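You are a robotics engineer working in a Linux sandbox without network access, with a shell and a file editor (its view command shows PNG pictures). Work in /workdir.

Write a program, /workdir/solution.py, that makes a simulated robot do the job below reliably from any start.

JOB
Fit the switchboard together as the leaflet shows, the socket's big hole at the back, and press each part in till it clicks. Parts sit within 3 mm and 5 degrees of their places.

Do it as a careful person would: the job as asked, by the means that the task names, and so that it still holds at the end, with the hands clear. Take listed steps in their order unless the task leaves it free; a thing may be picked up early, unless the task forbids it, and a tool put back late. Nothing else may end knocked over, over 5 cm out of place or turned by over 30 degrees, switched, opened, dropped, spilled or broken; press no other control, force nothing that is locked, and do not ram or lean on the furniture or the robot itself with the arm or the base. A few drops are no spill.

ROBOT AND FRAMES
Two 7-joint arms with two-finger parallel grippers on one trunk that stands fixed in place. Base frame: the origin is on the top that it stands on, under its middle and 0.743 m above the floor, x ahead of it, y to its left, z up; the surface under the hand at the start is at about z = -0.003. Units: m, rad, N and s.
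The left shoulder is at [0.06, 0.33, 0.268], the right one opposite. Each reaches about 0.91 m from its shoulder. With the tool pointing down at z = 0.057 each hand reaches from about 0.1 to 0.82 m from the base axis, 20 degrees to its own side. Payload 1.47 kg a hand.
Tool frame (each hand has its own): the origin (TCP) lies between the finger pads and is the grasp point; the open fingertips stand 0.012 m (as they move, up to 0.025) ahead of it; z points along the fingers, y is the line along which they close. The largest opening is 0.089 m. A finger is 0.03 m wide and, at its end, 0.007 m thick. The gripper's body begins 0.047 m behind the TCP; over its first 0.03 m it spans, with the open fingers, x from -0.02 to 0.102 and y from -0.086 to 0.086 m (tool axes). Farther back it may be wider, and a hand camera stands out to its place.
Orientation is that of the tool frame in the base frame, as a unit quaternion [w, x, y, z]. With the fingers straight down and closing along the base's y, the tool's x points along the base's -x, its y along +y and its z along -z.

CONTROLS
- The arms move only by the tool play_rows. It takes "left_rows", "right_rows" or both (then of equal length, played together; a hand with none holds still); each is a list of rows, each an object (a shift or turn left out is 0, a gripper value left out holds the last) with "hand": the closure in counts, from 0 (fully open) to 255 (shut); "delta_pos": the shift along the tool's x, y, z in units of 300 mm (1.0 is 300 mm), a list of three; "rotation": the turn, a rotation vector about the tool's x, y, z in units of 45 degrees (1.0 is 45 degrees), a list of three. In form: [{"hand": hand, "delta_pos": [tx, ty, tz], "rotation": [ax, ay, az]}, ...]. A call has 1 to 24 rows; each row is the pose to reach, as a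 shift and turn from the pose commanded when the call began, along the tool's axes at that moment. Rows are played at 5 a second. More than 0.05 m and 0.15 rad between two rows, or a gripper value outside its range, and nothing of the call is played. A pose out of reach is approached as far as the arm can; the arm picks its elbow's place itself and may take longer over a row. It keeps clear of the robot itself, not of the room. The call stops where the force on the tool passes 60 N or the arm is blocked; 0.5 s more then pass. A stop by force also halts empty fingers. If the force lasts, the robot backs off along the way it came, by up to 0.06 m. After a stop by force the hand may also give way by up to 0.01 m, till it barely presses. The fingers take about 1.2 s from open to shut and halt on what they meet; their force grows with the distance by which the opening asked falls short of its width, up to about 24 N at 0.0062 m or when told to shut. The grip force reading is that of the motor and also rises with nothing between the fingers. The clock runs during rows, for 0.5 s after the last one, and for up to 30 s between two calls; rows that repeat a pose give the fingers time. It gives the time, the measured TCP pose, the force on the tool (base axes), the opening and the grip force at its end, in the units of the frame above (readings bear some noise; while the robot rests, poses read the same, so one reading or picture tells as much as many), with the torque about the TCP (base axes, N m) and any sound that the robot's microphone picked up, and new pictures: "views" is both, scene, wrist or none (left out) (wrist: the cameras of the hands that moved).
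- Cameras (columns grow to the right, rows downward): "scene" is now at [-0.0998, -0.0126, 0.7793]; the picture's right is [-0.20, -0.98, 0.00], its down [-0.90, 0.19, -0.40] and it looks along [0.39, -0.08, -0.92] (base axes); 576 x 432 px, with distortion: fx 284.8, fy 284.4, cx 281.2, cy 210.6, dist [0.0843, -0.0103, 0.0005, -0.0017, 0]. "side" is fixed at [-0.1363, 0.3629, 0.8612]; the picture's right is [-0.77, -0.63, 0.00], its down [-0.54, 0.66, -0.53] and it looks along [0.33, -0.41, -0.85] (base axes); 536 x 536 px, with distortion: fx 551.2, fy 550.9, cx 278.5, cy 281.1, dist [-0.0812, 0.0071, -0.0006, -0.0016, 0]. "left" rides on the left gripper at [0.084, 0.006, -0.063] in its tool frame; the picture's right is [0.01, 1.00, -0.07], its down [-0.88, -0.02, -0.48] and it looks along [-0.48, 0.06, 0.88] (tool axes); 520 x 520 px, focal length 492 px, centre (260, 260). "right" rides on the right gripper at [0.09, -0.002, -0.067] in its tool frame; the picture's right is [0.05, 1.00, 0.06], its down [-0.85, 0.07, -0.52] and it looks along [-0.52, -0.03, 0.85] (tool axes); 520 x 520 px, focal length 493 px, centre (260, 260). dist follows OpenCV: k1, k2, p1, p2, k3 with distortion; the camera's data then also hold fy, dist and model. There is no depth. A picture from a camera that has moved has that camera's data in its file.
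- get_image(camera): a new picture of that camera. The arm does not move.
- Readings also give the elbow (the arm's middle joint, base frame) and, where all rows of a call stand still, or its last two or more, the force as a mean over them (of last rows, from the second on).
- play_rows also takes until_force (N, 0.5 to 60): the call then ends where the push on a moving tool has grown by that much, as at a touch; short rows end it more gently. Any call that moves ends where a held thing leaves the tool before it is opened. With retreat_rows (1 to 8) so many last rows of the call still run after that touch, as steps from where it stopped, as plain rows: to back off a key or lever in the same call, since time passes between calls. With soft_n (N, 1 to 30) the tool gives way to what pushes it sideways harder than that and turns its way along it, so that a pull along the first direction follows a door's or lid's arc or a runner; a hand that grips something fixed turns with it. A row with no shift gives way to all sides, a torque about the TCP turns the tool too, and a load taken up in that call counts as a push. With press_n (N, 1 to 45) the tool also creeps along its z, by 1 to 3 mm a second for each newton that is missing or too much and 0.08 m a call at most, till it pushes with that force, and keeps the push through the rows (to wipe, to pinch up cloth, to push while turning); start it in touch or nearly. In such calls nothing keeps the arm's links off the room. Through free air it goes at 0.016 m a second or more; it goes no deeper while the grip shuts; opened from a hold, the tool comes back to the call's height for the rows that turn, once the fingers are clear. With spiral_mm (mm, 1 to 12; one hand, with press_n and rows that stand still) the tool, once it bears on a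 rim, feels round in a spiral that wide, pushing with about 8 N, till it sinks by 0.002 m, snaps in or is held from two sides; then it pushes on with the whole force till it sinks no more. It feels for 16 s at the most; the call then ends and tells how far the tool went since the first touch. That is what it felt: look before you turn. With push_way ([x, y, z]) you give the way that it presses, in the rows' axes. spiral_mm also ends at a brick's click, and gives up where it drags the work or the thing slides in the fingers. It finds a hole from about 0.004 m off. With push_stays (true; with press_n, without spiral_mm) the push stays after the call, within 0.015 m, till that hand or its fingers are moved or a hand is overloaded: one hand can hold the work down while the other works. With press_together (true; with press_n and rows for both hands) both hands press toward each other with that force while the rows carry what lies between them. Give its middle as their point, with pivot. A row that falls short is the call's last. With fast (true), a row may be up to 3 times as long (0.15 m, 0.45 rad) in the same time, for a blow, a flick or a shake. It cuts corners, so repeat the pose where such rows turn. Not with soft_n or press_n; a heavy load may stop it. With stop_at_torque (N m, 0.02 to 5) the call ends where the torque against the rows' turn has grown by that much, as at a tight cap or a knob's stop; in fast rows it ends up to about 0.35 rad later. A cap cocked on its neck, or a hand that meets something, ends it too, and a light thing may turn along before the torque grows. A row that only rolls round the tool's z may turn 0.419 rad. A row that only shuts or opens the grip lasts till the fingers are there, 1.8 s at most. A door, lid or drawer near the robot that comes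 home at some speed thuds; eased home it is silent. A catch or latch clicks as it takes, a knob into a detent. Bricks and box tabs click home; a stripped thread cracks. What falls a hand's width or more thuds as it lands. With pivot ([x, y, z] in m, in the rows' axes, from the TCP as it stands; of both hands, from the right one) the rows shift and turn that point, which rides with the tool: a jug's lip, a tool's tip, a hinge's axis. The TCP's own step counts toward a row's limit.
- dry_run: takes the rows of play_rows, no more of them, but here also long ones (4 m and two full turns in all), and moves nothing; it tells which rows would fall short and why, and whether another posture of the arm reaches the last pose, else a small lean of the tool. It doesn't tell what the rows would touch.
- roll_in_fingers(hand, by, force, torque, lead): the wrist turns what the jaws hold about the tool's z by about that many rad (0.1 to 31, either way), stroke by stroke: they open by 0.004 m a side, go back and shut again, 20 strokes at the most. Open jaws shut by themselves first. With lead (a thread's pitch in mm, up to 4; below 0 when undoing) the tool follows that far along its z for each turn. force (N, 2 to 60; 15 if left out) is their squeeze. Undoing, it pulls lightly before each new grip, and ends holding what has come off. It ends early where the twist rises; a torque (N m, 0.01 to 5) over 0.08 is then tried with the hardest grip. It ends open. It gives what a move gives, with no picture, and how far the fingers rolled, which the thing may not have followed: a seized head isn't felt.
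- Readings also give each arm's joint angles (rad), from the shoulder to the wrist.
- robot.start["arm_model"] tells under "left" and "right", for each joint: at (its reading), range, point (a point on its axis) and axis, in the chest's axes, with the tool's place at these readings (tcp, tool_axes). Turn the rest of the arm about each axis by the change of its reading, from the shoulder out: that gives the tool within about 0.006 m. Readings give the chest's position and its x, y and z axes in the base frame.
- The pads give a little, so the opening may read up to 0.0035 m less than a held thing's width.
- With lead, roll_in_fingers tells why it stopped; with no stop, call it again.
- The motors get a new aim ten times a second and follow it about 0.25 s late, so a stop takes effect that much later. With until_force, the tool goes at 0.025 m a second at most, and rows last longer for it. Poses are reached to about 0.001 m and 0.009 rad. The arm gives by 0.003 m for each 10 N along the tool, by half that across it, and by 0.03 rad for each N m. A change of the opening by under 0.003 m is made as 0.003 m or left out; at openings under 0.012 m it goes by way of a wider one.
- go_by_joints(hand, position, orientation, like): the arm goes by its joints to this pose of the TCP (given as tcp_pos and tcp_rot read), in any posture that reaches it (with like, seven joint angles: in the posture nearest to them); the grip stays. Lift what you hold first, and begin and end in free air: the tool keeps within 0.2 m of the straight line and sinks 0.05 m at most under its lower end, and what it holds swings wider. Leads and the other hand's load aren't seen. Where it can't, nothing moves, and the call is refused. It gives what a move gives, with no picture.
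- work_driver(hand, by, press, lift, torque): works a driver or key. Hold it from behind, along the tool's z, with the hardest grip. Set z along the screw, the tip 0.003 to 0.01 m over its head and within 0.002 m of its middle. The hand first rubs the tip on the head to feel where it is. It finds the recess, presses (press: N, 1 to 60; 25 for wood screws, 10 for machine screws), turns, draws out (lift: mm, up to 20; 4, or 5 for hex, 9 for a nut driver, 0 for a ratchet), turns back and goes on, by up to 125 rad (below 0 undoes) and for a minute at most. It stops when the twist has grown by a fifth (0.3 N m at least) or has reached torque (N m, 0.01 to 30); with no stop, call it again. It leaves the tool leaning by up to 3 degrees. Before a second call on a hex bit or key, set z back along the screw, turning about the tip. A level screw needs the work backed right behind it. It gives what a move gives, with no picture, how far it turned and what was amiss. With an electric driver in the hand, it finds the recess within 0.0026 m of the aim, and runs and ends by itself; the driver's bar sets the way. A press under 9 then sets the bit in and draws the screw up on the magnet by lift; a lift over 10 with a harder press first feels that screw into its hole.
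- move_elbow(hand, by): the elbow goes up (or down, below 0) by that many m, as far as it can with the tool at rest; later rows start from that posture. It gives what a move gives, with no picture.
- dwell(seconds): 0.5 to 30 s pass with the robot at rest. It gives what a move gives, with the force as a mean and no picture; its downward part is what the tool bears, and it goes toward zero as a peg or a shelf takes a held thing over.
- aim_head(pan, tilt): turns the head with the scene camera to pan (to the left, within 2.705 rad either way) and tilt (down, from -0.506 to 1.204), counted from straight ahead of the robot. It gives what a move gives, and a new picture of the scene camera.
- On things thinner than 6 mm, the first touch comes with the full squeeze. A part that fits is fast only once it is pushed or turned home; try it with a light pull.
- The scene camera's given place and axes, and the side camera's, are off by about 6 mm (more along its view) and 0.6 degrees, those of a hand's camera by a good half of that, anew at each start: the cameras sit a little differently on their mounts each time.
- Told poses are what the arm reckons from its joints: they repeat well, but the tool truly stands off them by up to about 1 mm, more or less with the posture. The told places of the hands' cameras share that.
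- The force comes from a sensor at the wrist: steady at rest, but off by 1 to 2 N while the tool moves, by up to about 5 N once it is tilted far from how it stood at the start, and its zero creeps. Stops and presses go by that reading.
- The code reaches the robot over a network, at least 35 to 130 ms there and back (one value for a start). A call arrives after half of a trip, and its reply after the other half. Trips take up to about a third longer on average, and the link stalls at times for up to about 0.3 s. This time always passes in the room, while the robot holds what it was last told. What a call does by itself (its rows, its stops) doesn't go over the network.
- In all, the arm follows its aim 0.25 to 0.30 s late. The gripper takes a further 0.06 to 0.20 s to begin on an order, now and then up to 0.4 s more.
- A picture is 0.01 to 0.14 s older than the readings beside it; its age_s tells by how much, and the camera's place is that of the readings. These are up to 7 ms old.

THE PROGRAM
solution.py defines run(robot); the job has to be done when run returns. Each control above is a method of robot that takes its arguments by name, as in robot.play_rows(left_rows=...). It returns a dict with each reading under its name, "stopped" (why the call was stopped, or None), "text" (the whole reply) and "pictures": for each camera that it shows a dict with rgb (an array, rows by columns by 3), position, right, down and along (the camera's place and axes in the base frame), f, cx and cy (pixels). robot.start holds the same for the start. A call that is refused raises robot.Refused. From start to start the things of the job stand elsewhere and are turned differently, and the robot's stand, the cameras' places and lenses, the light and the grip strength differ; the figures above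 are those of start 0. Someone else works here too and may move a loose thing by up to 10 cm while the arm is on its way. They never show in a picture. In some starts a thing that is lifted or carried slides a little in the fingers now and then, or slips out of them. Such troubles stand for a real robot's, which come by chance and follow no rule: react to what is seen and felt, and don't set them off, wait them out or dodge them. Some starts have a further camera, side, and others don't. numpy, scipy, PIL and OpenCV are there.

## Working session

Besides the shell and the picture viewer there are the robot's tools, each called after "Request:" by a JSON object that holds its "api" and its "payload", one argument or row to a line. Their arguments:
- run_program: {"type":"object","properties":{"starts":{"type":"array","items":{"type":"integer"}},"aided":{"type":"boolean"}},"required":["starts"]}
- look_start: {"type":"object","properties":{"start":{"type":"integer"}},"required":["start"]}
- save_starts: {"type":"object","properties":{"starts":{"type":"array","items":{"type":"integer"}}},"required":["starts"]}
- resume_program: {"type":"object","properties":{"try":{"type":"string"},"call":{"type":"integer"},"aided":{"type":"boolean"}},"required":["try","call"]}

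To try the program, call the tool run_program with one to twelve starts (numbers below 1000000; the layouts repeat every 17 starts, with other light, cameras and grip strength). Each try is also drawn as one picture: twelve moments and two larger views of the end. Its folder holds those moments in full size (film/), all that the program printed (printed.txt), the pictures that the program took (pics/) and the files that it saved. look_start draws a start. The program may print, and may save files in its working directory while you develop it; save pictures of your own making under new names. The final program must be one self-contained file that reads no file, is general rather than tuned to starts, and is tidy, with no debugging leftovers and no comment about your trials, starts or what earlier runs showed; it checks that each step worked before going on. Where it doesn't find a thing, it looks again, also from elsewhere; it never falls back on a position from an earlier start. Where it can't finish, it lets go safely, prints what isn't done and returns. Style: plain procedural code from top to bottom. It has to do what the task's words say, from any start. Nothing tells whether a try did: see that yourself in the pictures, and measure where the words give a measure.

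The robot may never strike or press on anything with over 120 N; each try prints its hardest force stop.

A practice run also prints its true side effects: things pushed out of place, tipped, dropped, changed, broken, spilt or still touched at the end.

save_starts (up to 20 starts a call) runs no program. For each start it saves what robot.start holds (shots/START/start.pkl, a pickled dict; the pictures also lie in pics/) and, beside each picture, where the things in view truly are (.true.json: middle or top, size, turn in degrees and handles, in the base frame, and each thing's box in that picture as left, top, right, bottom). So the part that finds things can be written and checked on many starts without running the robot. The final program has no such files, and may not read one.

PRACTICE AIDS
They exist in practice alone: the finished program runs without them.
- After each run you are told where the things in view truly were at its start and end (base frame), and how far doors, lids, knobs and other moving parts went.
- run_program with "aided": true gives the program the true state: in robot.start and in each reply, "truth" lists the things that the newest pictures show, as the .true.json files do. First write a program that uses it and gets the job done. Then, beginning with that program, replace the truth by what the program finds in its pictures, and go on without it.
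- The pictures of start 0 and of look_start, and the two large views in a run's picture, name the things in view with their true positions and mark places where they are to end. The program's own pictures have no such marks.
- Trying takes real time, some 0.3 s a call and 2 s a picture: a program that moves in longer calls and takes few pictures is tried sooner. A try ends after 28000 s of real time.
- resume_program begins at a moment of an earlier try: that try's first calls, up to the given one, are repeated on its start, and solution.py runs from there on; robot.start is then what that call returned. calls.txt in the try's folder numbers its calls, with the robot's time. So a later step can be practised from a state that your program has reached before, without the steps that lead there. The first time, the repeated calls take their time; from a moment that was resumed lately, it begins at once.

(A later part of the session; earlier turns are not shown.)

Request:
{"api": "run_program", "payload": {
  "starts": [1,2,3,4,5,6,7,8,9,10,12,16],
  "aided": true
}}

```text
start 1: the program ran to its end; ended at 48 s after 32 calls; force stops 0; side effects: none; picture: runs/007_start1/film.png
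truly, at the start (base frame, m): switchboard back middle [0.305, -0.21, 0.011], turned -73.0 degrees; socket module middle [0.19, -0.418, 0.01], turned -153.0 degrees; switch module middle [0.371, -0.057, 0.006], turned 77.0 degrees; switch module middle [0.433, -0.401, 0.006], turned 68.0 degrees; pilot light module middle [0.429, 0.047, 0.006], turned 171.0 degrees; dimmer module middle [0.262, 0.019, 0.006], turned -91.0 degrees; cover plate middle [0.414, -0.265, -0.001], turned -94.0 degrees; dimmer knob middle [0.262, -0.379, 0.002], turned -112.0 degrees; switchboard leaflet middle [0.591, -0.105, 0.128], turned -94.0 degrees; black ledger middle [0.32, -0.701, 0.021], turned -134.0 degrees; green ledger middle [0.396, 0.323, 0.021], turned -56.0 degrees
truly, at the end (base frame, m): switchboard back middle [0.305, -0.21, 0.011], turned -73.0 degrees; socket module middle [0.19, -0.418, 0.01], turned -153.0 degrees; switch module middle [0.371, -0.057, 0.006], turned 77.0 degrees; switch module middle [0.433, -0.401, 0.006], turned 68.0 degrees; pilot light module middle [0.429, 0.047, 0.006], turned 171.0 degrees; dimmer module middle [0.262, 0.019, 0.006], turned -91.0 degrees; cover plate middle [0.414, -0.265, -0.001], turned -94.0 degrees; dimmer knob middle [0.262, -0.379, 0.002], turned -112.0 degrees; black ledger middle [0.32, -0.701, 0.021], turned -134.0 degrees
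park True 0.019268624999999984 [ 1.772 -0.307 -0.009  0.909 -0.012 -0.6    0.047] 5.5
park True 0.019383855000000005 [ 1.735 -0.304 -0.002  0.906 -0.007 -0.6    0.072] 12.1
left 0.2 0.08 0.09 [ 0.72 -0.25 -0.03  1.97  0.3   1.81 -2.46] True 0.02 22.0
left 0.38 0.1 0.07 [ 0.28 -0.2  -0.06  1.96  0.46  1.55 -1.95] True 0.01 24.5
right 0.2 -0.08 0.09 [ 0.58 -0.26  0.07  1.97  0.33  1.82 -2.46] True 0.03 34.1
right 0.38 -0.1 0.07 [ 0.25 -0.23 -0.04  1.99  0.47  1.54 -1.92] True 0.01 36.7
right 0.36 -0.32 0.08 [ 0.34 -0.18  0.05  1.9  -0.29  1.83  2.49] True 0.02 43.6
right 0.38 -0.55 0.07 [-0.2  -0.21  0.01  1.97 -0.46  1.58  1.98] True 0.01 46.9

start 2: the program ran to its end; ended at 52 s after 31 calls; force stops 0; side effects: none; picture: runs/007_start2/film.png
truly, at the start (base frame, m): switchboard back middle [0.247, -0.265, 0.01], turned 104.0 degrees; socket module middle [0.231, 0.006, 0.009], turned 26.0 degrees; switch module middle [0.215, -0.068, 0.005], turned 47.0 degrees; switch module middle [0.44, -0.38, 0.005], turned 50.0 degrees; pilot light module middle [0.26, 0.133, 0.005], turned -129.0 degrees; dimmer module middle [0.407, 0.056, 0.005], turned 76.0 degrees; cover plate middle [0.339, -0.095, -0.001], turned -103.0 degrees; dimmer knob middle [0.448, -0.219, 0.001], turned 136.0 degrees; switchboard leaflet middle [0.563, 0.003, 0.125], turned -90.0 degrees; black ledger middle [0.449, -0.565, 0.064], turned -39.0 degrees
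truly, at the end (base frame, m): switchboard back middle [0.247, -0.265, 0.01], turned 104.0 degrees; socket module middle [0.231, 0.006, 0.009], turned 26.0 degrees; switch module middle [0.215, -0.068, 0.005], turned 47.0 degrees; switch module middle [0.44, -0.38, 0.005], turned 50.0 degrees; pilot light module middle [0.26, 0.133, 0.005], turned -129.0 degrees; dimmer module middle [0.407, 0.056, 0.005], turned 76.0 degrees; cover plate middle [0.339, -0.095, -0.001], turned -103.0 degrees; dimmer knob middle [0.448, -0.219, 0.001], turned 136.0 degrees; black ledger middle [0.449, -0.565, 0.064], turned -39.0 degrees
park True 0.021845276999999996 [ 1.728 -0.305  0.007  0.911  0.007 -0.604  0.058] 6.4
park True 0.01832123600000002 [ 1.733 -0.304  0.017  0.904  0.017 -0.599  0.038] 11.9
left 0.2 0.08 0.09 [ 0.61 -0.25  0.05  1.98  0.31  1.82 -2.49] True 0.02 22.7
left 0.38 0.1 0.07 [ 0.31 -0.21 -0.09  1.98  0.45  1.55 -1.95] True 0.01 25.2
right 0.2 -0.08 0.09 [ 0.63 -0.27  0.02  1.98  0.31  1.83 -2.46] True 0.03 35.9
right 0.38 -0.1 0.07 [ 0.32  0.03 -0.04  1.67  0.37  1.78 -2.31] True 0.01 39.0
right 0.36 -0.32 0.08 [ 0.42 -0.17 -0.03  1.88 -0.3   1.84  2.49] True 0.02 47.2
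right 0.38 -0.55 0.07 [-0.16 -0.19 -0.02  1.94 -0.47  1.58  1.98] True 0.01 50.6

start 3: the program ran to its end; ended at 47 s after 28 calls; force stops 0; side effects: none; picture: runs/007_start3/film.png
truly, at the start (base frame, m): switchboard back middle [0.132, 0.152, 0.012], turned -90.0 degrees; socket module middle [0.24, -0.023, 0.011], turned -172.0 degrees; switch module middle [0.126, -0.097, 0.006], turned -107.0 degrees; switch module middle [0.248, -0.291, 0.006], turned -120.0 degrees; pilot light module middle [0.214, 0.139, 0.006], turned -147.0 degrees; dimmer module middle [0.203, -0.161, 0.007], turned 2.0 degrees; cover plate middle [0.355, -0.03, 0.0], turned -85.0 degrees; dimmer knob middle [0.05, -0.227, 0.003], turned -94.0 degrees; switchboard leaflet middle [0.514, -0.034, 0.139], turned -91.0 degrees; green ledger middle [0.355, 0.417, 0.021], turned -96.0 degrees
truly, at the end (base frame, m): switchboard back middle [0.132, 0.152, 0.012], turned -90.0 degrees; socket module middle [0.24, -0.023, 0.011], turned -172.0 degrees; switch module middle [0.126, -0.097, 0.006], turned -107.0 degrees; switch module middle [0.248, -0.291, 0.006], turned -120.0 degrees; pilot light module middle [0.214, 0.139, 0.006], turned -147.0 degrees; dimmer module middle [0.203, -0.161, 0.007], turned 2.0 degrees; cover plate middle [0.355, -0.03, 0.0], turned -85.0 degrees; dimmer knob middle [0.05, -0.227, 0.003], turned -94.0 degrees; switchboard leaflet middle [0.514, -0.034, 0.139], turned -91.0 degrees; black ledger middle [0.388, -0.527, 0.021], turned -30.0 degrees
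park True 0.02131457800000003 [ 1.758 -0.309  0.003  0.913  0.002 -0.602  0.04 ] 6.4
park True 0.016406484 [ 1.728 -0.305  0.007  0.908  0.003 -0.602  0.063] 12.3
left 0.2 0.08 0.09 [ 0.63 -0.25  0.05  1.95  0.32  1.84 -2.46] True 0.02 23.1
left 0.38 0.1 0.07 [ 0.34  0.06 -0.03  1.63  0.37  1.8  -2.31] True 0.01 25.6
right 0.2 -0.08 0.09 [ 0.58 -0.26  0.07  1.97  0.33  1.83 -2.46] True 0.03 36.2
right 0.38 -0.1 0.07 [ 0.24 -0.23 -0.03  1.98  0.47  1.55 -1.92] True 0.01 39.0
right 0.36 -0.32 0.08 [ 0.36 -0.18  0.03  1.89 -0.29  1.84  2.49] True 0.02 46.1

start 4: the program ran to its end; ended at 51 s after 33 calls; force stops 0; side effects: none; picture: runs/007_start4/film.png
truly, at the start (base frame, m): switchboard back middle [0.355, -0.195, 0.01], turned -94.0 degrees; socket module middle [0.263, -0.394, 0.009], turned 9.0 degrees; switch module middle [0.244, -0.257, 0.004], turned 119.0 degrees; switch module middle [0.176, -0.193, 0.004], turned 52.0 degrees; pilot light module middle [0.174, -0.008, 0.004], turned -42.0 degrees; dimmer module middle [0.339, -0.022, 0.005], turned 97.0 degrees; cover plate middle [0.506, -0.11, -0.002], turned 93.0 degrees; dimmer knob middle [0.262, -0.298, 0.001], turned -29.0 degrees; black ledger middle [0.449, -0.767, 0.017], turned -103.0 degrees; switchboard leaflet middle [0.666, -0.31, 0.121], turned -93.0 degrees; green ledger middle [0.438, 0.319, 0.017], turned -78.0 degrees
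truly, at the end (base frame, m): switchboard back middle [0.355, -0.195, 0.01], turned -94.0 degrees; socket module middle [0.263, -0.394, 0.009], turned 9.0 degrees; switch module middle [0.244, -0.257, 0.004], turned 119.0 degrees; switch module middle [0.176, -0.193, 0.004], turned 52.0 degrees; pilot light module middle [0.174, -0.008, 0.004], turned -42.0 degrees; dimmer module middle [0.339, -0.022, 0.005], turned 97.0 degrees; cover plate middle [0.506, -0.11, -0.002], turned 93.0 degrees; dimmer knob middle [0.262, -0.298, 0.001], turned -29.0 degrees; black ledger middle [0.449, -0.767, 0.017], turned -103.0 degrees; switchboard leaflet middle [0.666, -0.31, 0.121], turned -93.0 degrees
park True 0.029525652999999985 [ 1.822 -0.307 -0.002  0.909  0.    -0.599 -0.016] 5.8
park True 0.021574174999999973 [ 1.747 -0.298  0.     0.901 -0.003 -0.604  0.051] 15.2
left 0.2 0.08 0.09 [ 0.59 -0.26  0.07  1.98  0.32  1.83 -2.49] True 0.02 25.1
left 0.38 0.1 0.07 [ 0.26 -0.22 -0.04  1.98  0.46  1.56 -1.95] True 0.01 27.6
right 0.2 -0.08 0.09 [ 0.66 -0.26  0.01  1.96  0.33  1.82 -2.43] True 0.03 38.0
right 0.38 -0.1 0.07 [ 0.16  0.05  0.15  1.65  0.37  1.78 -2.28] True 0.01 40.7
right 0.36 -0.32 0.08 [-0.3  -0.22 -0.03  1.93  0.33  1.81 -2.4 ] True 0.01 43.5
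right 0.38 -0.55 0.07 [-0.14 -0.23 -0.04  1.97 -0.47  1.59  1.98] True 0.02 50.3

start 5: the program ran to its end; ended at 41 s after 28 calls; force stops 0; side effects: none; picture: runs/007_start5/film.png
truly, at the start (base frame, m): switchboard back middle [0.286, -0.099, 0.007], turned -156.0 degrees; socket module middle [0.218, 0.153, 0.006], turned -157.0 degrees; switch module middle [0.099, 0.165, 0.002], turned -77.0 degrees; switch module middle [0.418, -0.025, 0.002], turned 73.0 degrees; pilot light module middle [0.437, -0.096, 0.002], turned -95.0 degrees; dimmer module middle [0.253, 0.065, 0.003], turned -99.0 degrees; cover plate middle [0.295, -0.253, -0.004], turned 10.0 degrees; dimmer knob middle [0.299, -0.326, -0.001], turned -151.0 degrees; switchboard leaflet middle [0.57, 0.032, 0.121], turned -87.0 degrees; black ledger middle [0.389, -0.432, 0.017], turned -72.0 degrees
truly, at the end (base frame, m): switchboard back middle [0.286, -0.099, 0.007], turned -156.0 degrees; socket module middle [0.218, 0.153, 0.006], turned -157.0 degrees; switch module middle [0.099, 0.165, 0.002], turned -77.0 degrees; switch module middle [0.418, -0.025, 0.002], turned 73.0 degrees; pilot light module middle [0.437, -0.096, 0.002], turned -95.0 degrees; dimmer module middle [0.253, 0.065, 0.003], turned -99.0 degrees; cover plate middle [0.295, -0.253, -0.004], turned 10.0 degrees; dimmer knob middle [0.299, -0.326, -0.001], turned -151.0 degrees; black ledger middle [0.389, -0.432, 0.017], turned -72.0 degrees
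park True 0.02052051699999996 [ 1.737 -0.305  0.002  0.908  0.    -0.602  0.061] 5.9
park True 0.017009143000000004 [ 1.765 -0.307  0.007  0.911  0.005 -0.6    0.028] 11.6
left 0.2 0.08 0.09 [ 0.72 -0.26 -0.03  1.97  0.3   1.83 -2.46] True 0.02 21.6
left 0.38 0.1 0.07 [ 0.24 -0.21 -0.02  1.97  0.47  1.56 -1.95] True 0.01 24.2
right 0.2 -0.08 0.09 [ 0.63 -0.27  0.04  1.97  0.33  1.83 -2.43] True 0.03 34.1
right 0.38 -0.1 0.07 [ 0.35  0.04 -0.05  1.66  0.38  1.78 -2.28] True 0.01 36.5
right 0.36 -0.32 0.08 [-0.34 -0.23  0.    1.94  0.33  1.81 -2.4 ] True 0.01 39.4

start 6: the program ran to its end; ended at 41 s after 28 calls; force stops 0; side effects: none; picture: runs/007_start6/film.png
truly, at the start (base frame, m): switchboard back middle [0.24, -0.142, 0.008], turned -82.0 degrees; socket module middle [0.187, -0.372, 0.007], turned 27.0 degrees; switch module middle [0.408, 0.096, 0.002], turned -85.0 degrees; switch module middle [0.416, -0.327, 0.002], turned 135.0 degrees; pilot light module middle [0.119, -0.161, 0.002], turned 161.0 degrees; dimmer module middle [0.209, 0.025, 0.003], turned 70.0 degrees; cover plate middle [0.326, -0.054, -0.004], turned -85.0 degrees; dimmer knob middle [0.208, -0.279, -0.001], turned -1.0 degrees; switchboard leaflet middle [0.574, -0.065, 0.118], turned -80.0 degrees
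truly, at the end (base frame, m): switchboard back middle [0.24, -0.142, 0.008], turned -82.0 degrees; socket module middle [0.187, -0.372, 0.007], turned 27.0 degrees; switch module middle [0.408, 0.096, 0.002], turned -85.0 degrees; switch module middle [0.416, -0.327, 0.002], turned 135.0 degrees; pilot light module middle [0.119, -0.161, 0.002], turned 161.0 degrees; dimmer module middle [0.209, 0.025, 0.003], turned 70.0 degrees; cover plate middle [0.326, -0.054, -0.004], turned -85.0 degrees; dimmer knob middle [0.208, -0.279, -0.001], turned -1.0 degrees; black ledger middle [0.437, -0.618, 0.015], turned -87.0 degrees; switchboard leaflet middle [0.574, -0.065, 0.118], turned -80.0 degrees
park True 0.02313979799999999 [ 1.754 -0.304 -0.002  0.908 -0.005 -0.6    0.054] 6.0
park True 0.01760535200000002 [ 1.773 -0.298  0.003  0.901  0.003 -0.604  0.023] 11.4
left 0.2 0.08 0.09 [ 0.71 -0.25 -0.03  1.96  0.3   1.83 -2.46] True 0.02 21.6
left 0.38 0.1 0.07 [ 0.24 -0.21 -0.02  1.96  0.47  1.57 -1.95] True 0.01 24.2
right 0.2 -0.08 0.09 [ 0.68 -0.28 -0.01  1.98  0.32  1.82 -2.43] True 0.04 34.2
right 0.38 -0.1 0.07 [ 0.16 -0.23  0.05  1.98  0.49  1.56 -1.92] True 0.01 37.0
right 0.36 -0.32 0.08 [-0.29 -0.24 -0.06  1.95  0.32  1.81 -2.4 ] True 0.01 39.8

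start 7: the program ran to its end; ended at 49 s after 32 calls; force stops 0; side effects: none; picture: runs/007_start7/film.png
truly, at the start (base frame, m): switchboard back middle [0.216, 0.03, 0.014], turned -80.0 degrees; socket module middle [0.26, -0.148, 0.013], turned -141.0 degrees; switch module middle [0.089, -0.003, 0.009], turned -125.0 degrees; switch module middle [0.226, -0.229, 0.009], turned 104.0 degrees; pilot light module middle [0.093, 0.239, 0.009], turned 120.0 degrees; dimmer module middle [0.241, 0.281, 0.009], turned -105.0 degrees; cover plate middle [0.36, -0.055, 0.002], turned -88.0 degrees; dimmer knob middle [0.373, -0.283, 0.005], turned 144.0 degrees; green ledger middle [0.342, 0.473, 0.023], turned -129.0 degrees; switchboard leaflet middle [0.519, 0.02, 0.123], turned -93.0 degrees
truly, at the end (base frame, m): switchboard back middle [0.216, 0.03, 0.014], turned -80.0 degrees; socket module middle [0.26, -0.148, 0.013], turned -141.0 degrees; switch module middle [0.089, -0.003, 0.009], turned -125.0 degrees; switch module middle [0.226, -0.229, 0.009], turned 104.0 degrees; pilot light module middle [0.093, 0.239, 0.009], turned 120.0 degrees; dimmer module middle [0.241, 0.281, 0.009], turned -105.0 degrees; cover plate middle [0.36, -0.055, 0.002], turned -88.0 degrees; dimmer knob middle [0.373, -0.283, 0.005], turned 144.0 degrees; black ledger middle [0.356, -0.504, 0.023], turned -140.0 degrees; switchboard leaflet middle [0.519, 0.02, 0.123], turned -93.0 degrees
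park True 0.020636586000000012 [ 1.744 -0.304  0.003  0.908  0.002 -0.604  0.049] 6.1
park True 0.016374221999999994 [ 1.745 -0.304  0.016  0.904  0.016 -0.6    0.031] 11.5
left 0.2 0.08 0.09 [ 0.69 -0.27 -0.01  1.98  0.31  1.83 -2.46] True 0.02 21.8
left 0.38 0.1 0.07 [ 0.18 -0.22  0.04  1.97  0.48  1.57 -1.95] True 0.01 24.3
left 0.36 0.32 0.08 [-0.27 -0.23 -0.06  1.94  0.31  1.82 -2.43] True 0.01 26.8
right 0.2 -0.08 0.09 [ 0.71 -0.26 -0.04  1.98  0.31  1.8  -2.43] True 0.04 38.3
right 0.38 -0.1 0.07 [ 0.25 -0.22 -0.03  1.99  0.47  1.54 -1.92] True 0.01 40.8
right 0.36 -0.32 0.08 [ 0.32 -0.19  0.07  1.91 -0.29  1.82  2.49] True 0.03 47.7

start 8: the program ran to its end; ended at 52 s after 32 calls; force stops 0; side effects: none; picture: runs/007_start8/film.png
truly, at the start (base frame, m): switchboard back middle [0.15, -0.031, 0.008], turned -105.0 degrees; socket module middle [0.031, -0.094, 0.007], turned 30.0 degrees; switch module middle [0.237, 0.111, 0.003], turned -93.0 degrees; switch module middle [0.116, -0.218, 0.003], turned -8.0 degrees; pilot light module middle [0.321, 0.204, 0.003], turned -94.0 degrees; dimmer module middle [0.15, 0.21, 0.003], turned -6.0 degrees; cover plate middle [0.329, -0.102, -0.004], turned -87.0 degrees; dimmer knob middle [0.185, -0.258, -0.001], turned 148.0 degrees; switchboard leaflet middle [0.496, -0.073, 0.121], turned -89.0 degrees; green ledger middle [0.342, 0.465, 0.065], turned 104.0 degrees
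truly, at the end (base frame, m): switchboard back middle [0.15, -0.031, 0.008], turned -105.0 degrees; socket module middle [0.031, -0.094, 0.007], turned 30.0 degrees; switch module middle [0.237, 0.111, 0.003], turned -93.0 degrees; switch module middle [0.116, -0.218, 0.003], turned -8.0 degrees; pilot light module middle [0.321, 0.204, 0.003], turned -94.0 degrees; dimmer module middle [0.15, 0.21, 0.003], turned -6.0 degrees; cover plate middle [0.329, -0.102, -0.004], turned -87.0 degrees; dimmer knob middle [0.185, -0.258, -0.001], turned 148.0 degrees; black ledger middle [0.303, -0.445, 0.065], turned 23.0 degrees; switchboard leaflet middle [0.496, -0.073, 0.121], turned -89.0 degrees
park True 0.02153167699999997 [ 1.73  -0.297  0.009  0.895  0.003 -0.602  0.059] 5.8
park True 0.016797644 [ 1.716 -0.304  0.016  0.908  0.014 -0.604  0.056] 12.4
left 0.2 0.08 0.09 [ 0.69 -0.27 -0.01  1.98  0.31  1.83 -2.46] True 0.02 22.6
left 0.38 0.1 0.07 [ 0.17 -0.22  0.05  1.97  0.48  1.57 -1.95] True 0.01 25.1
left 0.36 0.32 0.08 [-0.27 -0.24 -0.06  1.95  0.31  1.81 -2.43] True 0.01 28.4
right 0.2 -0.08 0.09 [ 0.72 -0.26 -0.05  1.97  0.31  1.82 -2.43] True 0.03 41.8
right 0.38 -0.1 0.07 [ 0.24 -0.23 -0.03  1.98  0.47  1.55 -1.92] True 0.01 44.4
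right 0.36 -0.32 0.08 [ 0.35 -0.18  0.03  1.89 -0.29  1.84  2.49] True 0.02 51.2

start 9: the program ran to its end; ended at 39 s after 24 calls; force stops 0; side effects: none; picture: runs/007_start9/film.png
truly, at the start (base frame, m): switchboard back middle [0.401, -0.335, 0.01], turned 98.0 degrees; socket module middle [0.141, -0.444, 0.009], turned 144.0 degrees; switch module middle [0.277, -0.377, 0.005], turned 19.0 degrees; switch module middle [0.423, -0.615, 0.005], turned -166.0 degrees; pilot light module middle [0.15, -0.129, 0.005], turned 33.0 degrees; dimmer module middle [0.4, -0.122, 0.005], turned 49.0 degrees; cover plate middle [0.498, -0.297, -0.002], turned -91.0 degrees; dimmer knob middle [0.379, -0.528, 0.001], turned 89.0 degrees; green ledger middle [0.484, 0.211, 0.102], turned -133.0 degrees; switchboard leaflet middle [0.663, -0.211, 0.126], turned -95.0 degrees; black ledger middle [0.577, -0.775, 0.102], turned -106.0 degrees
truly, at the end (base frame, m): switchboard back middle [0.401, -0.335, 0.01], turned 98.0 degrees; socket module middle [0.141, -0.444, 0.009], turned 144.0 degrees; switch module middle [0.277, -0.377, 0.005], turned 19.0 degrees; switch module middle [0.423, -0.615, 0.005], turned -166.0 degrees; pilot light module middle [0.15, -0.129, 0.005], turned 33.0 degrees; dimmer module middle [0.4, -0.122, 0.005], turned 49.0 degrees; cover plate middle [0.498, -0.297, -0.002], turned -91.0 degrees; dimmer knob middle [0.379, -0.528, 0.001], turned 89.0 degrees; black ledger middle [0.577, -0.775, 0.102], turned -106.0 degrees
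park True 0.03026096300000003 [ 1.726 -0.297  0.017  0.897  0.016 -0.602  0.045] 6.3
park True 0.022263807000000024 [ 1.735 -0.304  0.003  0.908  0.002 -0.604  0.059] 14.4
right 0.2 -0.08 0.09 [ 0.59 -0.29  0.06  2.    0.33  1.83 -2.46] True 0.02 25.6
right 0.38 -0.1 0.08 [ 0.19 -0.26  0.02  2.01  0.48  1.55 -1.92] True 0.01 28.1
right 0.36 -0.32 0.08 [ 0.28 -0.19  0.08  1.9  -0.29  1.82  2.46] True 0.02 35.0
right 0.38 -0.55 0.07 [-0.29 -0.2   0.07  1.95 -0.46  1.57  1.95] True 0.01 37.6

start 10: the program ran to its end; ended at 55 s after 33 calls; force stops 0; side effects: none; picture: runs/007_start10/film.png
truly, at the start (base frame, m): switchboard back middle [0.305, -0.083, 0.006], turned -146.0 degrees; socket module middle [0.176, -0.287, 0.005], turned -88.0 degrees; switch module middle [0.116, 0.06, 0.001], turned 89.0 degrees; switch module middle [0.34, -0.258, 0.001], turned -91.0 degrees; pilot light module middle [0.11, -0.07, 0.001], turned 22.0 degrees; dimmer module middle [0.35, 0.09, 0.002], turned -29.0 degrees; cover plate middle [0.434, -0.381, -0.005], turned -82.0 degrees; dimmer knob middle [0.152, -0.089, -0.002], turned 14.0 degrees; switchboard leaflet middle [0.589, -0.007, 0.121], turned -87.0 degrees; black ledger middle [0.472, -0.625, 0.061], turned 6.0 degrees
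truly, at the end (base frame, m): switchboard back middle [0.305, -0.083, 0.006], turned -146.0 degrees; socket module middle [0.176, -0.287, 0.005], turned -88.0 degrees; switch module middle [0.116, 0.06, 0.001], turned 89.0 degrees; switch module middle [0.34, -0.258, 0.001], turned -91.0 degrees; pilot light module middle [0.11, -0.07, 0.001], turned 22.0 degrees; dimmer module middle [0.35, 0.09, 0.002], turned -29.0 degrees; cover plate middle [0.434, -0.381, -0.005], turned -82.0 degrees; dimmer knob middle [0.152, -0.089, -0.002], turned 14.0 degrees; black ledger middle [0.472, -0.625, 0.061], turned 6.0 degrees
park True 0.017358872000000025 [ 1.754 -0.304 -0.003  0.904 -0.007 -0.604  0.052] 5.9
park True 0.021869755000000046 [ 1.73  -0.305  0.     0.909  0.    -0.602  0.072] 14.8
left 0.2 0.08 0.09 [ 0.69 -0.25 -0.01  1.96  0.31  1.82 -2.46] True 0.02 24.7
left 0.38 0.1 0.07 [ 0.23 -0.2  -0.01  1.96  0.47  1.56 -1.95] True 0.01 28.1
right 0.2 -0.08 0.09 [ 0.65 -0.27  0.03  1.98  0.33  1.82 -2.43] True 0.03 39.7
right 0.38 -0.1 0.07 [ 0.2   0.04  0.11  1.66  0.37  1.77 -2.28] True 0.01 43.0
right 0.36 -0.32 0.08 [-0.32 -0.23 -0.02  1.94  0.33  1.8  -2.4 ] True 0.01 45.8
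right 0.38 -0.55 0.08 [-0.31 -0.24  0.1   1.98 -0.45  1.57  1.95] True 0.02 53.5

start 12: the program ran to its end; ended at 50 s after 34 calls; force stops 0; side effects: none; picture: runs/007_start12/film.png
truly, at the start (base frame, m): switchboard back middle [0.191, -0.018, 0.011], turned -95.0 degrees; socket module middle [0.328, -0.213, 0.01], turned 144.0 degrees; switch module middle [0.22, 0.145, 0.006], turned 55.0 degrees; switch module middle [0.194, -0.176, 0.006], turned 118.0 degrees; pilot light module middle [0.323, 0.154, 0.006], turned 6.0 degrees; dimmer module middle [0.083, 0.188, 0.007], turned 127.0 degrees; cover plate middle [0.334, -0.009, 0.0], turned 82.0 degrees; dimmer knob middle [0.131, 0.056, 0.003], turned -90.0 degrees; switchboard leaflet middle [0.512, -0.034, 0.123], turned -96.0 degrees; green ledger middle [0.413, 0.465, 0.066], turned -112.0 degrees; black ledger middle [0.283, -0.458, 0.018], turned -53.0 degrees
truly, at the end (base frame, m): switchboard back middle [0.191, -0.018, 0.011], turned -95.0 degrees; socket module middle [0.328, -0.213, 0.01], turned 144.0 degrees; switch module middle [0.22, 0.145, 0.006], turned 55.0 degrees; switch module middle [0.194, -0.176, 0.006], turned 118.0 degrees; pilot light module middle [0.323, 0.154, 0.006], turned 6.0 degrees; dimmer module middle [0.083, 0.188, 0.007], turned 127.0 degrees; cover plate middle [0.334, -0.009, 0.0], turned 82.0 degrees; dimmer knob middle [0.131, 0.056, 0.003], turned -90.0 degrees; black ledger middle [0.283, -0.458, 0.018], turned -53.0 degrees; switchboard leaflet middle [0.512, -0.034, 0.123], turned -96.0 degrees
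park True 0.02905497300000004 [ 1.73  -0.302  0.009  0.904  0.007 -0.6    0.056] 9.5
park True 0.017383674000000016 [ 1.787 -0.304 -0.003  0.904 -0.005 -0.6    0.019] 15.4
left 0.2 0.08 0.09 [ 0.72 -0.27 -0.03  1.99  0.3   1.82 -2.46] True 0.02 27.2
left 0.38 0.1 0.07 [ 0.22 -0.22  0.    1.98  0.47  1.56 -1.95] True 0.01 29.8
left 0.36 0.32 0.08 [-0.24 -0.23 -0.09  1.96  0.3   1.8  -2.43] True 0.01 32.3
right 0.2 -0.08 0.09 [ 0.68 -0.26 -0.01  1.97  0.32  1.82 -2.43] True 0.04 43.3
right 0.38 -0.1 0.07 [ 0.18 -0.22  0.03  1.97  0.48  1.56 -1.92] True 0.01 45.9
right 0.36 -0.32 0.08 [-0.28 -0.23 -0.06  1.93  0.32  1.81 -2.4 ] True 0.01 48.5

start 16: the program ran to its end; ended at 53 s after 31 calls; force stops 0; side effects: none; picture: runs/007_start16/film.png
truly, at the start (base frame, m): switchboard back middle [0.19, 0.095, 0.006], turned -93.0 degrees; socket module middle [0.069, 0.079, 0.005], turned 114.0 degrees; switch module middle [0.082, -0.076, 0.001], turned -135.0 degrees; switch module middle [0.157, -0.149, 0.001], turned 111.0 degrees; pilot light module middle [0.242, 0.325, 0.001], turned 152.0 degrees; dimmer module middle [0.166, 0.253, 0.002], turned 178.0 degrees; cover plate middle [0.281, 0.045, -0.005], turned -87.0 degrees; dimmer knob middle [0.344, -0.104, -0.002], turned -151.0 degrees; switchboard leaflet middle [0.525, 0.091, 0.114], turned -88.0 degrees; green ledger middle [0.369, 0.595, 0.015], turned -128.0 degrees
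truly, at the end (base frame, m): switchboard back middle [0.19, 0.095, 0.006], turned -93.0 degrees; socket module middle [0.069, 0.079, 0.005], turned 114.0 degrees; switch module middle [0.082, -0.076, 0.001], turned -135.0 degrees; switch module middle [0.157, -0.149, 0.001], turned 111.0 degrees; pilot light module middle [0.242, 0.325, 0.001], turned 152.0 degrees; dimmer module middle [0.166, 0.253, 0.002], turned 178.0 degrees; cover plate middle [0.281, 0.045, -0.005], turned -87.0 degrees; dimmer knob middle [0.344, -0.104, -0.002], turned -151.0 degrees; switchboard leaflet middle [0.525, 0.091, 0.114], turned -88.0 degrees; black ledger middle [0.307, -0.391, 0.015], turned -75.0 degrees
park True 0.02597511899999999 [ 1.737 -0.297  0.003  0.897  0.002 -0.602  0.058] 7.9
park True 0.034045926000000004 [ 1.758 -0.302  0.     0.908 -0.002 -0.606  0.047] 15.7
left 0.2 0.08 0.09 [ 0.7  -0.27 -0.02  1.97  0.3   1.84 -2.46] True 0.02 26.9
left 0.38 0.1 0.07 [ 0.19 -0.22  0.03  1.97  0.48  1.57 -1.95] True 0.01 29.5
left 0.36 0.32 0.08 [ 0.27 -0.21  0.11  1.92 -0.3   1.82  2.43] True 0.02 36.4
right 0.2 -0.08 0.09 [ 0.72 -0.26 -0.05  1.96  0.31  1.82 -2.43] True 0.04 48.9
right 0.38 -0.1 0.07 [ 0.23 -0.22 -0.03  1.97  0.47  1.55 -1.92] True 0.01 51.4
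```

```bash
cd /workdir && ls && cat build.sh dev.py && wc -l src/* && cat src/a_head.py src/b_kin.py src/c_shapes.py
```

```text
build.sh
carve.pkl
dev.py
exp1.py
exp_common.py
he0.pkl
pics
runs
sheet.py
shots
solution.py
src
start0
t1.py
t2.py
t3.py
t4.py
t5.py
t6.py
truth.py
v
#!/bin/bash
# build.sh [extra files]: joins the sections into solution.py
cd /workdir; cat src/*.py "$@" > solution.py
import pickle,json,glob,time,sys
exec(''.join(open(f).read() for f in sorted(glob.glob('/workdir/src/*.py'))))
from sheet import sheet
from truth import things
np.set_printoptions(precision=4,suppress=True,linewidth=170)
def loadpic(f):
    d=json.load(open(f[:-4]+'.json')); d['rgb']=cv2.imread(f)[...,::-1].copy(); return d
   69 src/a_head.py
   61 src/b_kin.py
   94 src/c_shapes.py
  157 src/d_body.py
  159 src/e_motion.py
  540 total
"""Fit the switchboard together: socket, two switches, pilot light, dimmer, cover plate, knob."""
import itertools

import cv2
import numpy as np
from scipy import ndimage
from scipy.sparse.csgraph import dijkstra
from scipy.spatial.transform import Rotation

HANDS = ("left", "right")
OTHER = {"left": "right", "right": "left"}
X, Y, Z = np.eye(3)
MM = 0.001


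# ---------------------------------------------------------------- frames

def unit(v):
    return v / np.maximum(np.linalg.norm(v, axis=-1, keepdims=True), 1e-12)


def frame(position=(0, 0, 0), turn=(0, 0, 0)):
    """The 4 x 4 pose with this position and rotation vector."""
    pose = np.eye(4)
    pose[:3, :3] = cv2.Rodrigues(np.array(turn, float))[0]
    pose[:3, 3] = position
    return pose


def inverse(pose):
    out = np.eye(4)
    out[:3, :3] = pose[:3, :3].T
    out[:3, 3] = -pose[:3, :3].T @ pose[:3, 3]
    return out


def carry(pose, points):
    """Points given in a pose's own frame, in the frame that the pose is given in."""
    return np.asarray(points) @ pose[:3, :3].T + pose[:3, 3]


def shifted(pose, shift):
    return frame(shift) @ pose


def turn_of(pose):
    return Rotation.from_matrix(pose[:3, :3]).as_rotvec()


def heading(v):
    return np.arctan2(v[1], v[0])


def apart(a, b):
    """The distance and the angle between two poses."""
    step = inverse(a) @ b
    return np.linalg.norm(step[:3, 3]), np.linalg.norm(turn_of(step))


def between(a, b, share):
    step = inverse(a) @ b
    return a @ frame(share * step[:3, 3], share * turn_of(step))


def tool_down(position, yaw, lean=0.0):
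    """Fingers down, the camera's side toward yaw; a positive lean raises the camera's side."""
    return frame(position, yaw * Z) @ frame(turn=np.pi * X) @ frame(turn=lean * Y)


# ---------------------------------------------------------------- the arms' kinematics
# All is reckoned for the right arm; the left one is its mirror image at the same joint readings.

SHOULDER = np.array([0.06, -0.33, 0.2678])
JOINT_LOW = np.array([-3.054, -2.024, -3.054, -0.052, -3.054, -1.658, -3.054])
JOINT_HIGH = np.array([3.054, 2.059, 3.054, 3.159, 3.054, 3.106, 3.054])
LINKS = np.array([SHOULDER, [0, 0, 0], [0, 0, 0.293], [0.0525, 0, 0],
                  [-0.0775, 0, 0.3425], [0, 0, 0], [-0.076, 0, 0.097]])
TOOL = frame(0.1498 * Z, np.pi * Z)
MIRROR = {"right": np.eye(4), "left": np.diag([1.0, -1, 1, 1])}


def joint_turns(joint, angles):
    """Joints 0, 2, 4 and 6 turn about z, the others about y."""
    a, b = (2, 0) if joint % 2 else (0, 1)
    out = np.tile(np.eye(4), (len(angles), 1, 1))
    out[:, a, a] = out[:, b, b] = np.cos(angles)
    out[:, b, a] = np.sin(angles)
    out[:, a, b] = -out[:, b, a]
    return out


def link_frames(postures):
    """The frames of the right arm's seven links; the last one is the tool frame."""
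    frames, pose = [], np.eye(4)
    for joint, angles in enumerate(np.atleast_2d(postures).T):
        pose = pose @ frame(LINKS[joint]) @ joint_turns(joint, angles)
        frames.append(pose)
    frames[-1] = pose @ TOOL
    return frames


def tool_poses(hand, postures):
    return MIRROR[hand] @ link_frames(postures)[-1] @ MIRROR[hand]


def postures_for(hand, pose, spare=0.08):
    """The postures that reach a tool pose, sampled along the last joint."""
    q7 = np.tile(np.arange(-3.0, 3.01, 0.03), 2)
    flipped = np.arange(len(q7)) >= len(q7) // 2
    link = MIRROR[hand] @ pose @ MIRROR[hand] @ inverse(TOOL) @ joint_turns(6, -q7) @ frame(-LINKS[6])
    home = np.einsum("nji,nj->ni", link[:, :3, :3], SHOULDER - link[:, :3, 3])
    upper, fore = LINKS[2] + LINKS[3], LINKS[4]
    with np.errstate(invalid="ignore", divide="ignore"):
        bend = ((home ** 2).sum(1) - upper @ upper - fore @ fore) / (2 * np.sqrt(upper @ upper * (fore @ fore)))
        q4 = np.arccos(bend) + np.arctan2(upper[0], upper[2]) - np.arctan2(fore[0], fore[2])
        across, _, along = (-upper @ joint_turns(3, q4)[:, :3, :3] - fore).T
        q5 = np.arcsin(-home[:, 1] / across)
    q5 = np.where(flipped, np.pi - q5, q5)
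    q6 = np.arctan2(across * np.cos(q5), along) - np.arctan2(home[:, 0], home[:, 2])
    link, q4, q5, q6, q7 = (a[np.isfinite(q6)] for a in (link, q4, q5, q6, q7))
    for joint, angles in ((5, q6), (4, q5), (3, q4)):
        link = link @ joint_turns(joint, -angles) @ frame(-LINKS[joint])
    q1 = np.arctan2(link[:, 1, 2], link[:, 0, 2])
    q2 = np.arccos(np.clip(link[:, 2, 2], -1, 1))
    q3 = np.arctan2(link[:, 2, 1], -link[:, 2, 0])
    found = np.vstack([np.c_[q1, q2, q3, q4, q5, q6, q7], np.c_[q1 + np.pi, -q2, q3 + np.pi, q4, q5, q6, q7]])
    found = (found + np.pi) % (2 * np.pi) - np.pi
    return found[((found > JOINT_LOW + spare) & (found < JOINT_HIGH - spare)).all(1)]


# ---------------------------------------------------------------- shapes
# A shape is made of convex solids; a solid of the stuff "hole" is cut out of the others.

def loft(rings, stuff, smooth=False):
    """A convex solid through rings of corners that are stacked along z."""
    rings = np.array(rings, float) * MM
    levels, count = rings.shape[:2]
    faces = [np.array([rings[i, k], rings[i, (k + 1) % count], rings[i + 1, (k + 1) % count], rings[i + 1, k]])
             for i in range(levels - 1) for k in range(count)] + [rings[0, ::-1], rings[-1]]
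    normals = unit(np.array([np.cross(f[1] - f[0], f[2] - f[1]) for f in faces]))
    edges = []
    for i, k in itertools.product(range(levels), range(count)):
        below = (i - 1) * count + k if i else -2
        above = i * count + k if i < levels - 1 else -1
        edges.append((rings[i, k], rings[i, (k + 1) % count], normals[below], normals[above], 0 < i < levels - 1))
        if i < levels - 1:
            edges.append((rings[i, k], rings[i + 1, k], normals[above], normals[i * count + (k - 1) % count], smooth))
    return {"stuff": stuff, "corners": rings.reshape(-1, 3), "faces": faces, "edges": edges, "normals": normals,
            "offsets": np.array([n @ f[0] for n, f in zip(normals, faces)])}


def oblong(length, width, z, x=0.0, y=0.0):
    return [[x + i * length / 2, y + j * width / 2, z] for i, j in ((-1, -1), (1, -1), (1, 1), (-1, 1))]


def block(length, width, low, high, stuff, x=0.0, y=0.0):
    return loft([oblong(length, width, z, x, y) for z in (low, high)], stuff)


def drum(levels, stuff, x=0.0, y=0.0):
    angles = np.linspace(0, 2 * np.pi, 24, endpoint=False)
    return loft([[[x + r * np.cos(a), y + r * np.sin(a), z] for a in angles] for r, z in levels], stuff, True)


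def shape_of(solids, step=1.5 * MM):
    """Solids with points along their edges."""
    rows = []
    for solid in solids:
        for a, b, first, second, faint in solid["edges"]:
            count = max(1, round(np.linalg.norm(b - a) / step))
            rows += [(a + (b - a) * (k + 0.5) / count, unit(b - a), first, second, faint) for k in range(count)]
    shape = dict(zip(("points", "tangents", "first", "second", "faint"), map(np.array, zip(*rows))))
    shape["solids"] = solids
    shape["corners"] = np.vstack([s["corners"] for s in solids if s["stuff"] != "hole"])
    return shape


def passage(solid, starts, ends):
    """Where each line enters and leaves a solid, as shares of the way from its start to its end."""
    room = solid["offsets"] - starts @ solid["normals"].T
    rate = (ends - starts) @ solid["normals"].T
    rate = np.where(np.abs(rate) < 1e-12, 1e-12, rate)
    share = room / rate
    return np.where(rate < 0, share, 0).max(1).clip(0, None), np.where(rate > 0, share, 1).min(1).clip(None, 1)


def hidden(solids, points, eye):
    """Which points the solids hide from the eye."""
    share = np.zeros(len(points))
    for solid in solids:
        enter, leave = passage(solid, points, eye)
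        share += (leave - enter).clip(0, None) * (-1 if solid["stuff"] == "hole" else 1)
    return share * np.linalg.norm(eye - points, axis=1) > 0.2 * MM


# The parts in mm at their nominal size, each standing on its origin. The board's x runs from the
# wide bay to the dimmer's, so its y points away from the label FRONT, to where the big hole belongs.

PITCH, BOARD_TOP, BAY_FLOOR, CAP_FOOT, CAP_TOP = 23.5, 32.0, 9.7, 20.0, 30.0
BAYS = PITCH * np.array([-2, -0.5, 0.5, 1.5, 2.5])
SOCKET_HOLES = [(3.6, 0.0, 11.0), (2.6, -9.5, -8.0), (2.6, 9.5, -8.0)]


def module(width, stuff, fittings):
    body = width - 4.3
    rings = [oblong(body - 3, 31.1, 0), oblong(body, 34.1, 3.1), oblong(body, 34.1, CAP_FOOT)]
    return shape_of([block(width, 40, CAP_FOOT, CAP_TOP, stuff), loft(rings, "dark")] + fittings)


SHAPES = {
    "board": shape_of([block(190, 56, 0, BOARD_TOP, "grey")]
                      + [block(width, 35.1, BAY_FLOOR, BOARD_TOP, "hole", x)
                         for x, width in zip(BAYS, [43.2] + [19.7] * 4)]
                      + [block(140, 4.2, BAY_FLOOR - 1, BAY_FLOOR + 0.05, "copper", y=y) for y in (-9, 9)], 3 * MM),
    "socket": module(46.4, "white", [drum([(r, CAP_TOP - 1), (r, CAP_TOP + 0.05)], "dark", x, y)
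                                     for r, x, y in SOCKET_HOLES]),
    "switch": module(22.7, "white", [block(17.1, 33.4, CAP_TOP, 32, "white")]),
    "pilot light": module(22.7, "red", [block(13.9, 24.3, CAP_TOP, 31.5, "red")]),
    "dimmer": module(22.7, "blue", [drum([(3, CAP_TOP), (3, 37.3), (2, 38.5)], "steel")]),
    "cover": shape_of([block(190, 56, 0, 9, "brown"), block(142.6, 41.9, 0, 9, "hole")], 3 * MM),
    "knob": shape_of([drum([(9, 0), (9, 15)], "dark")]),
}
```

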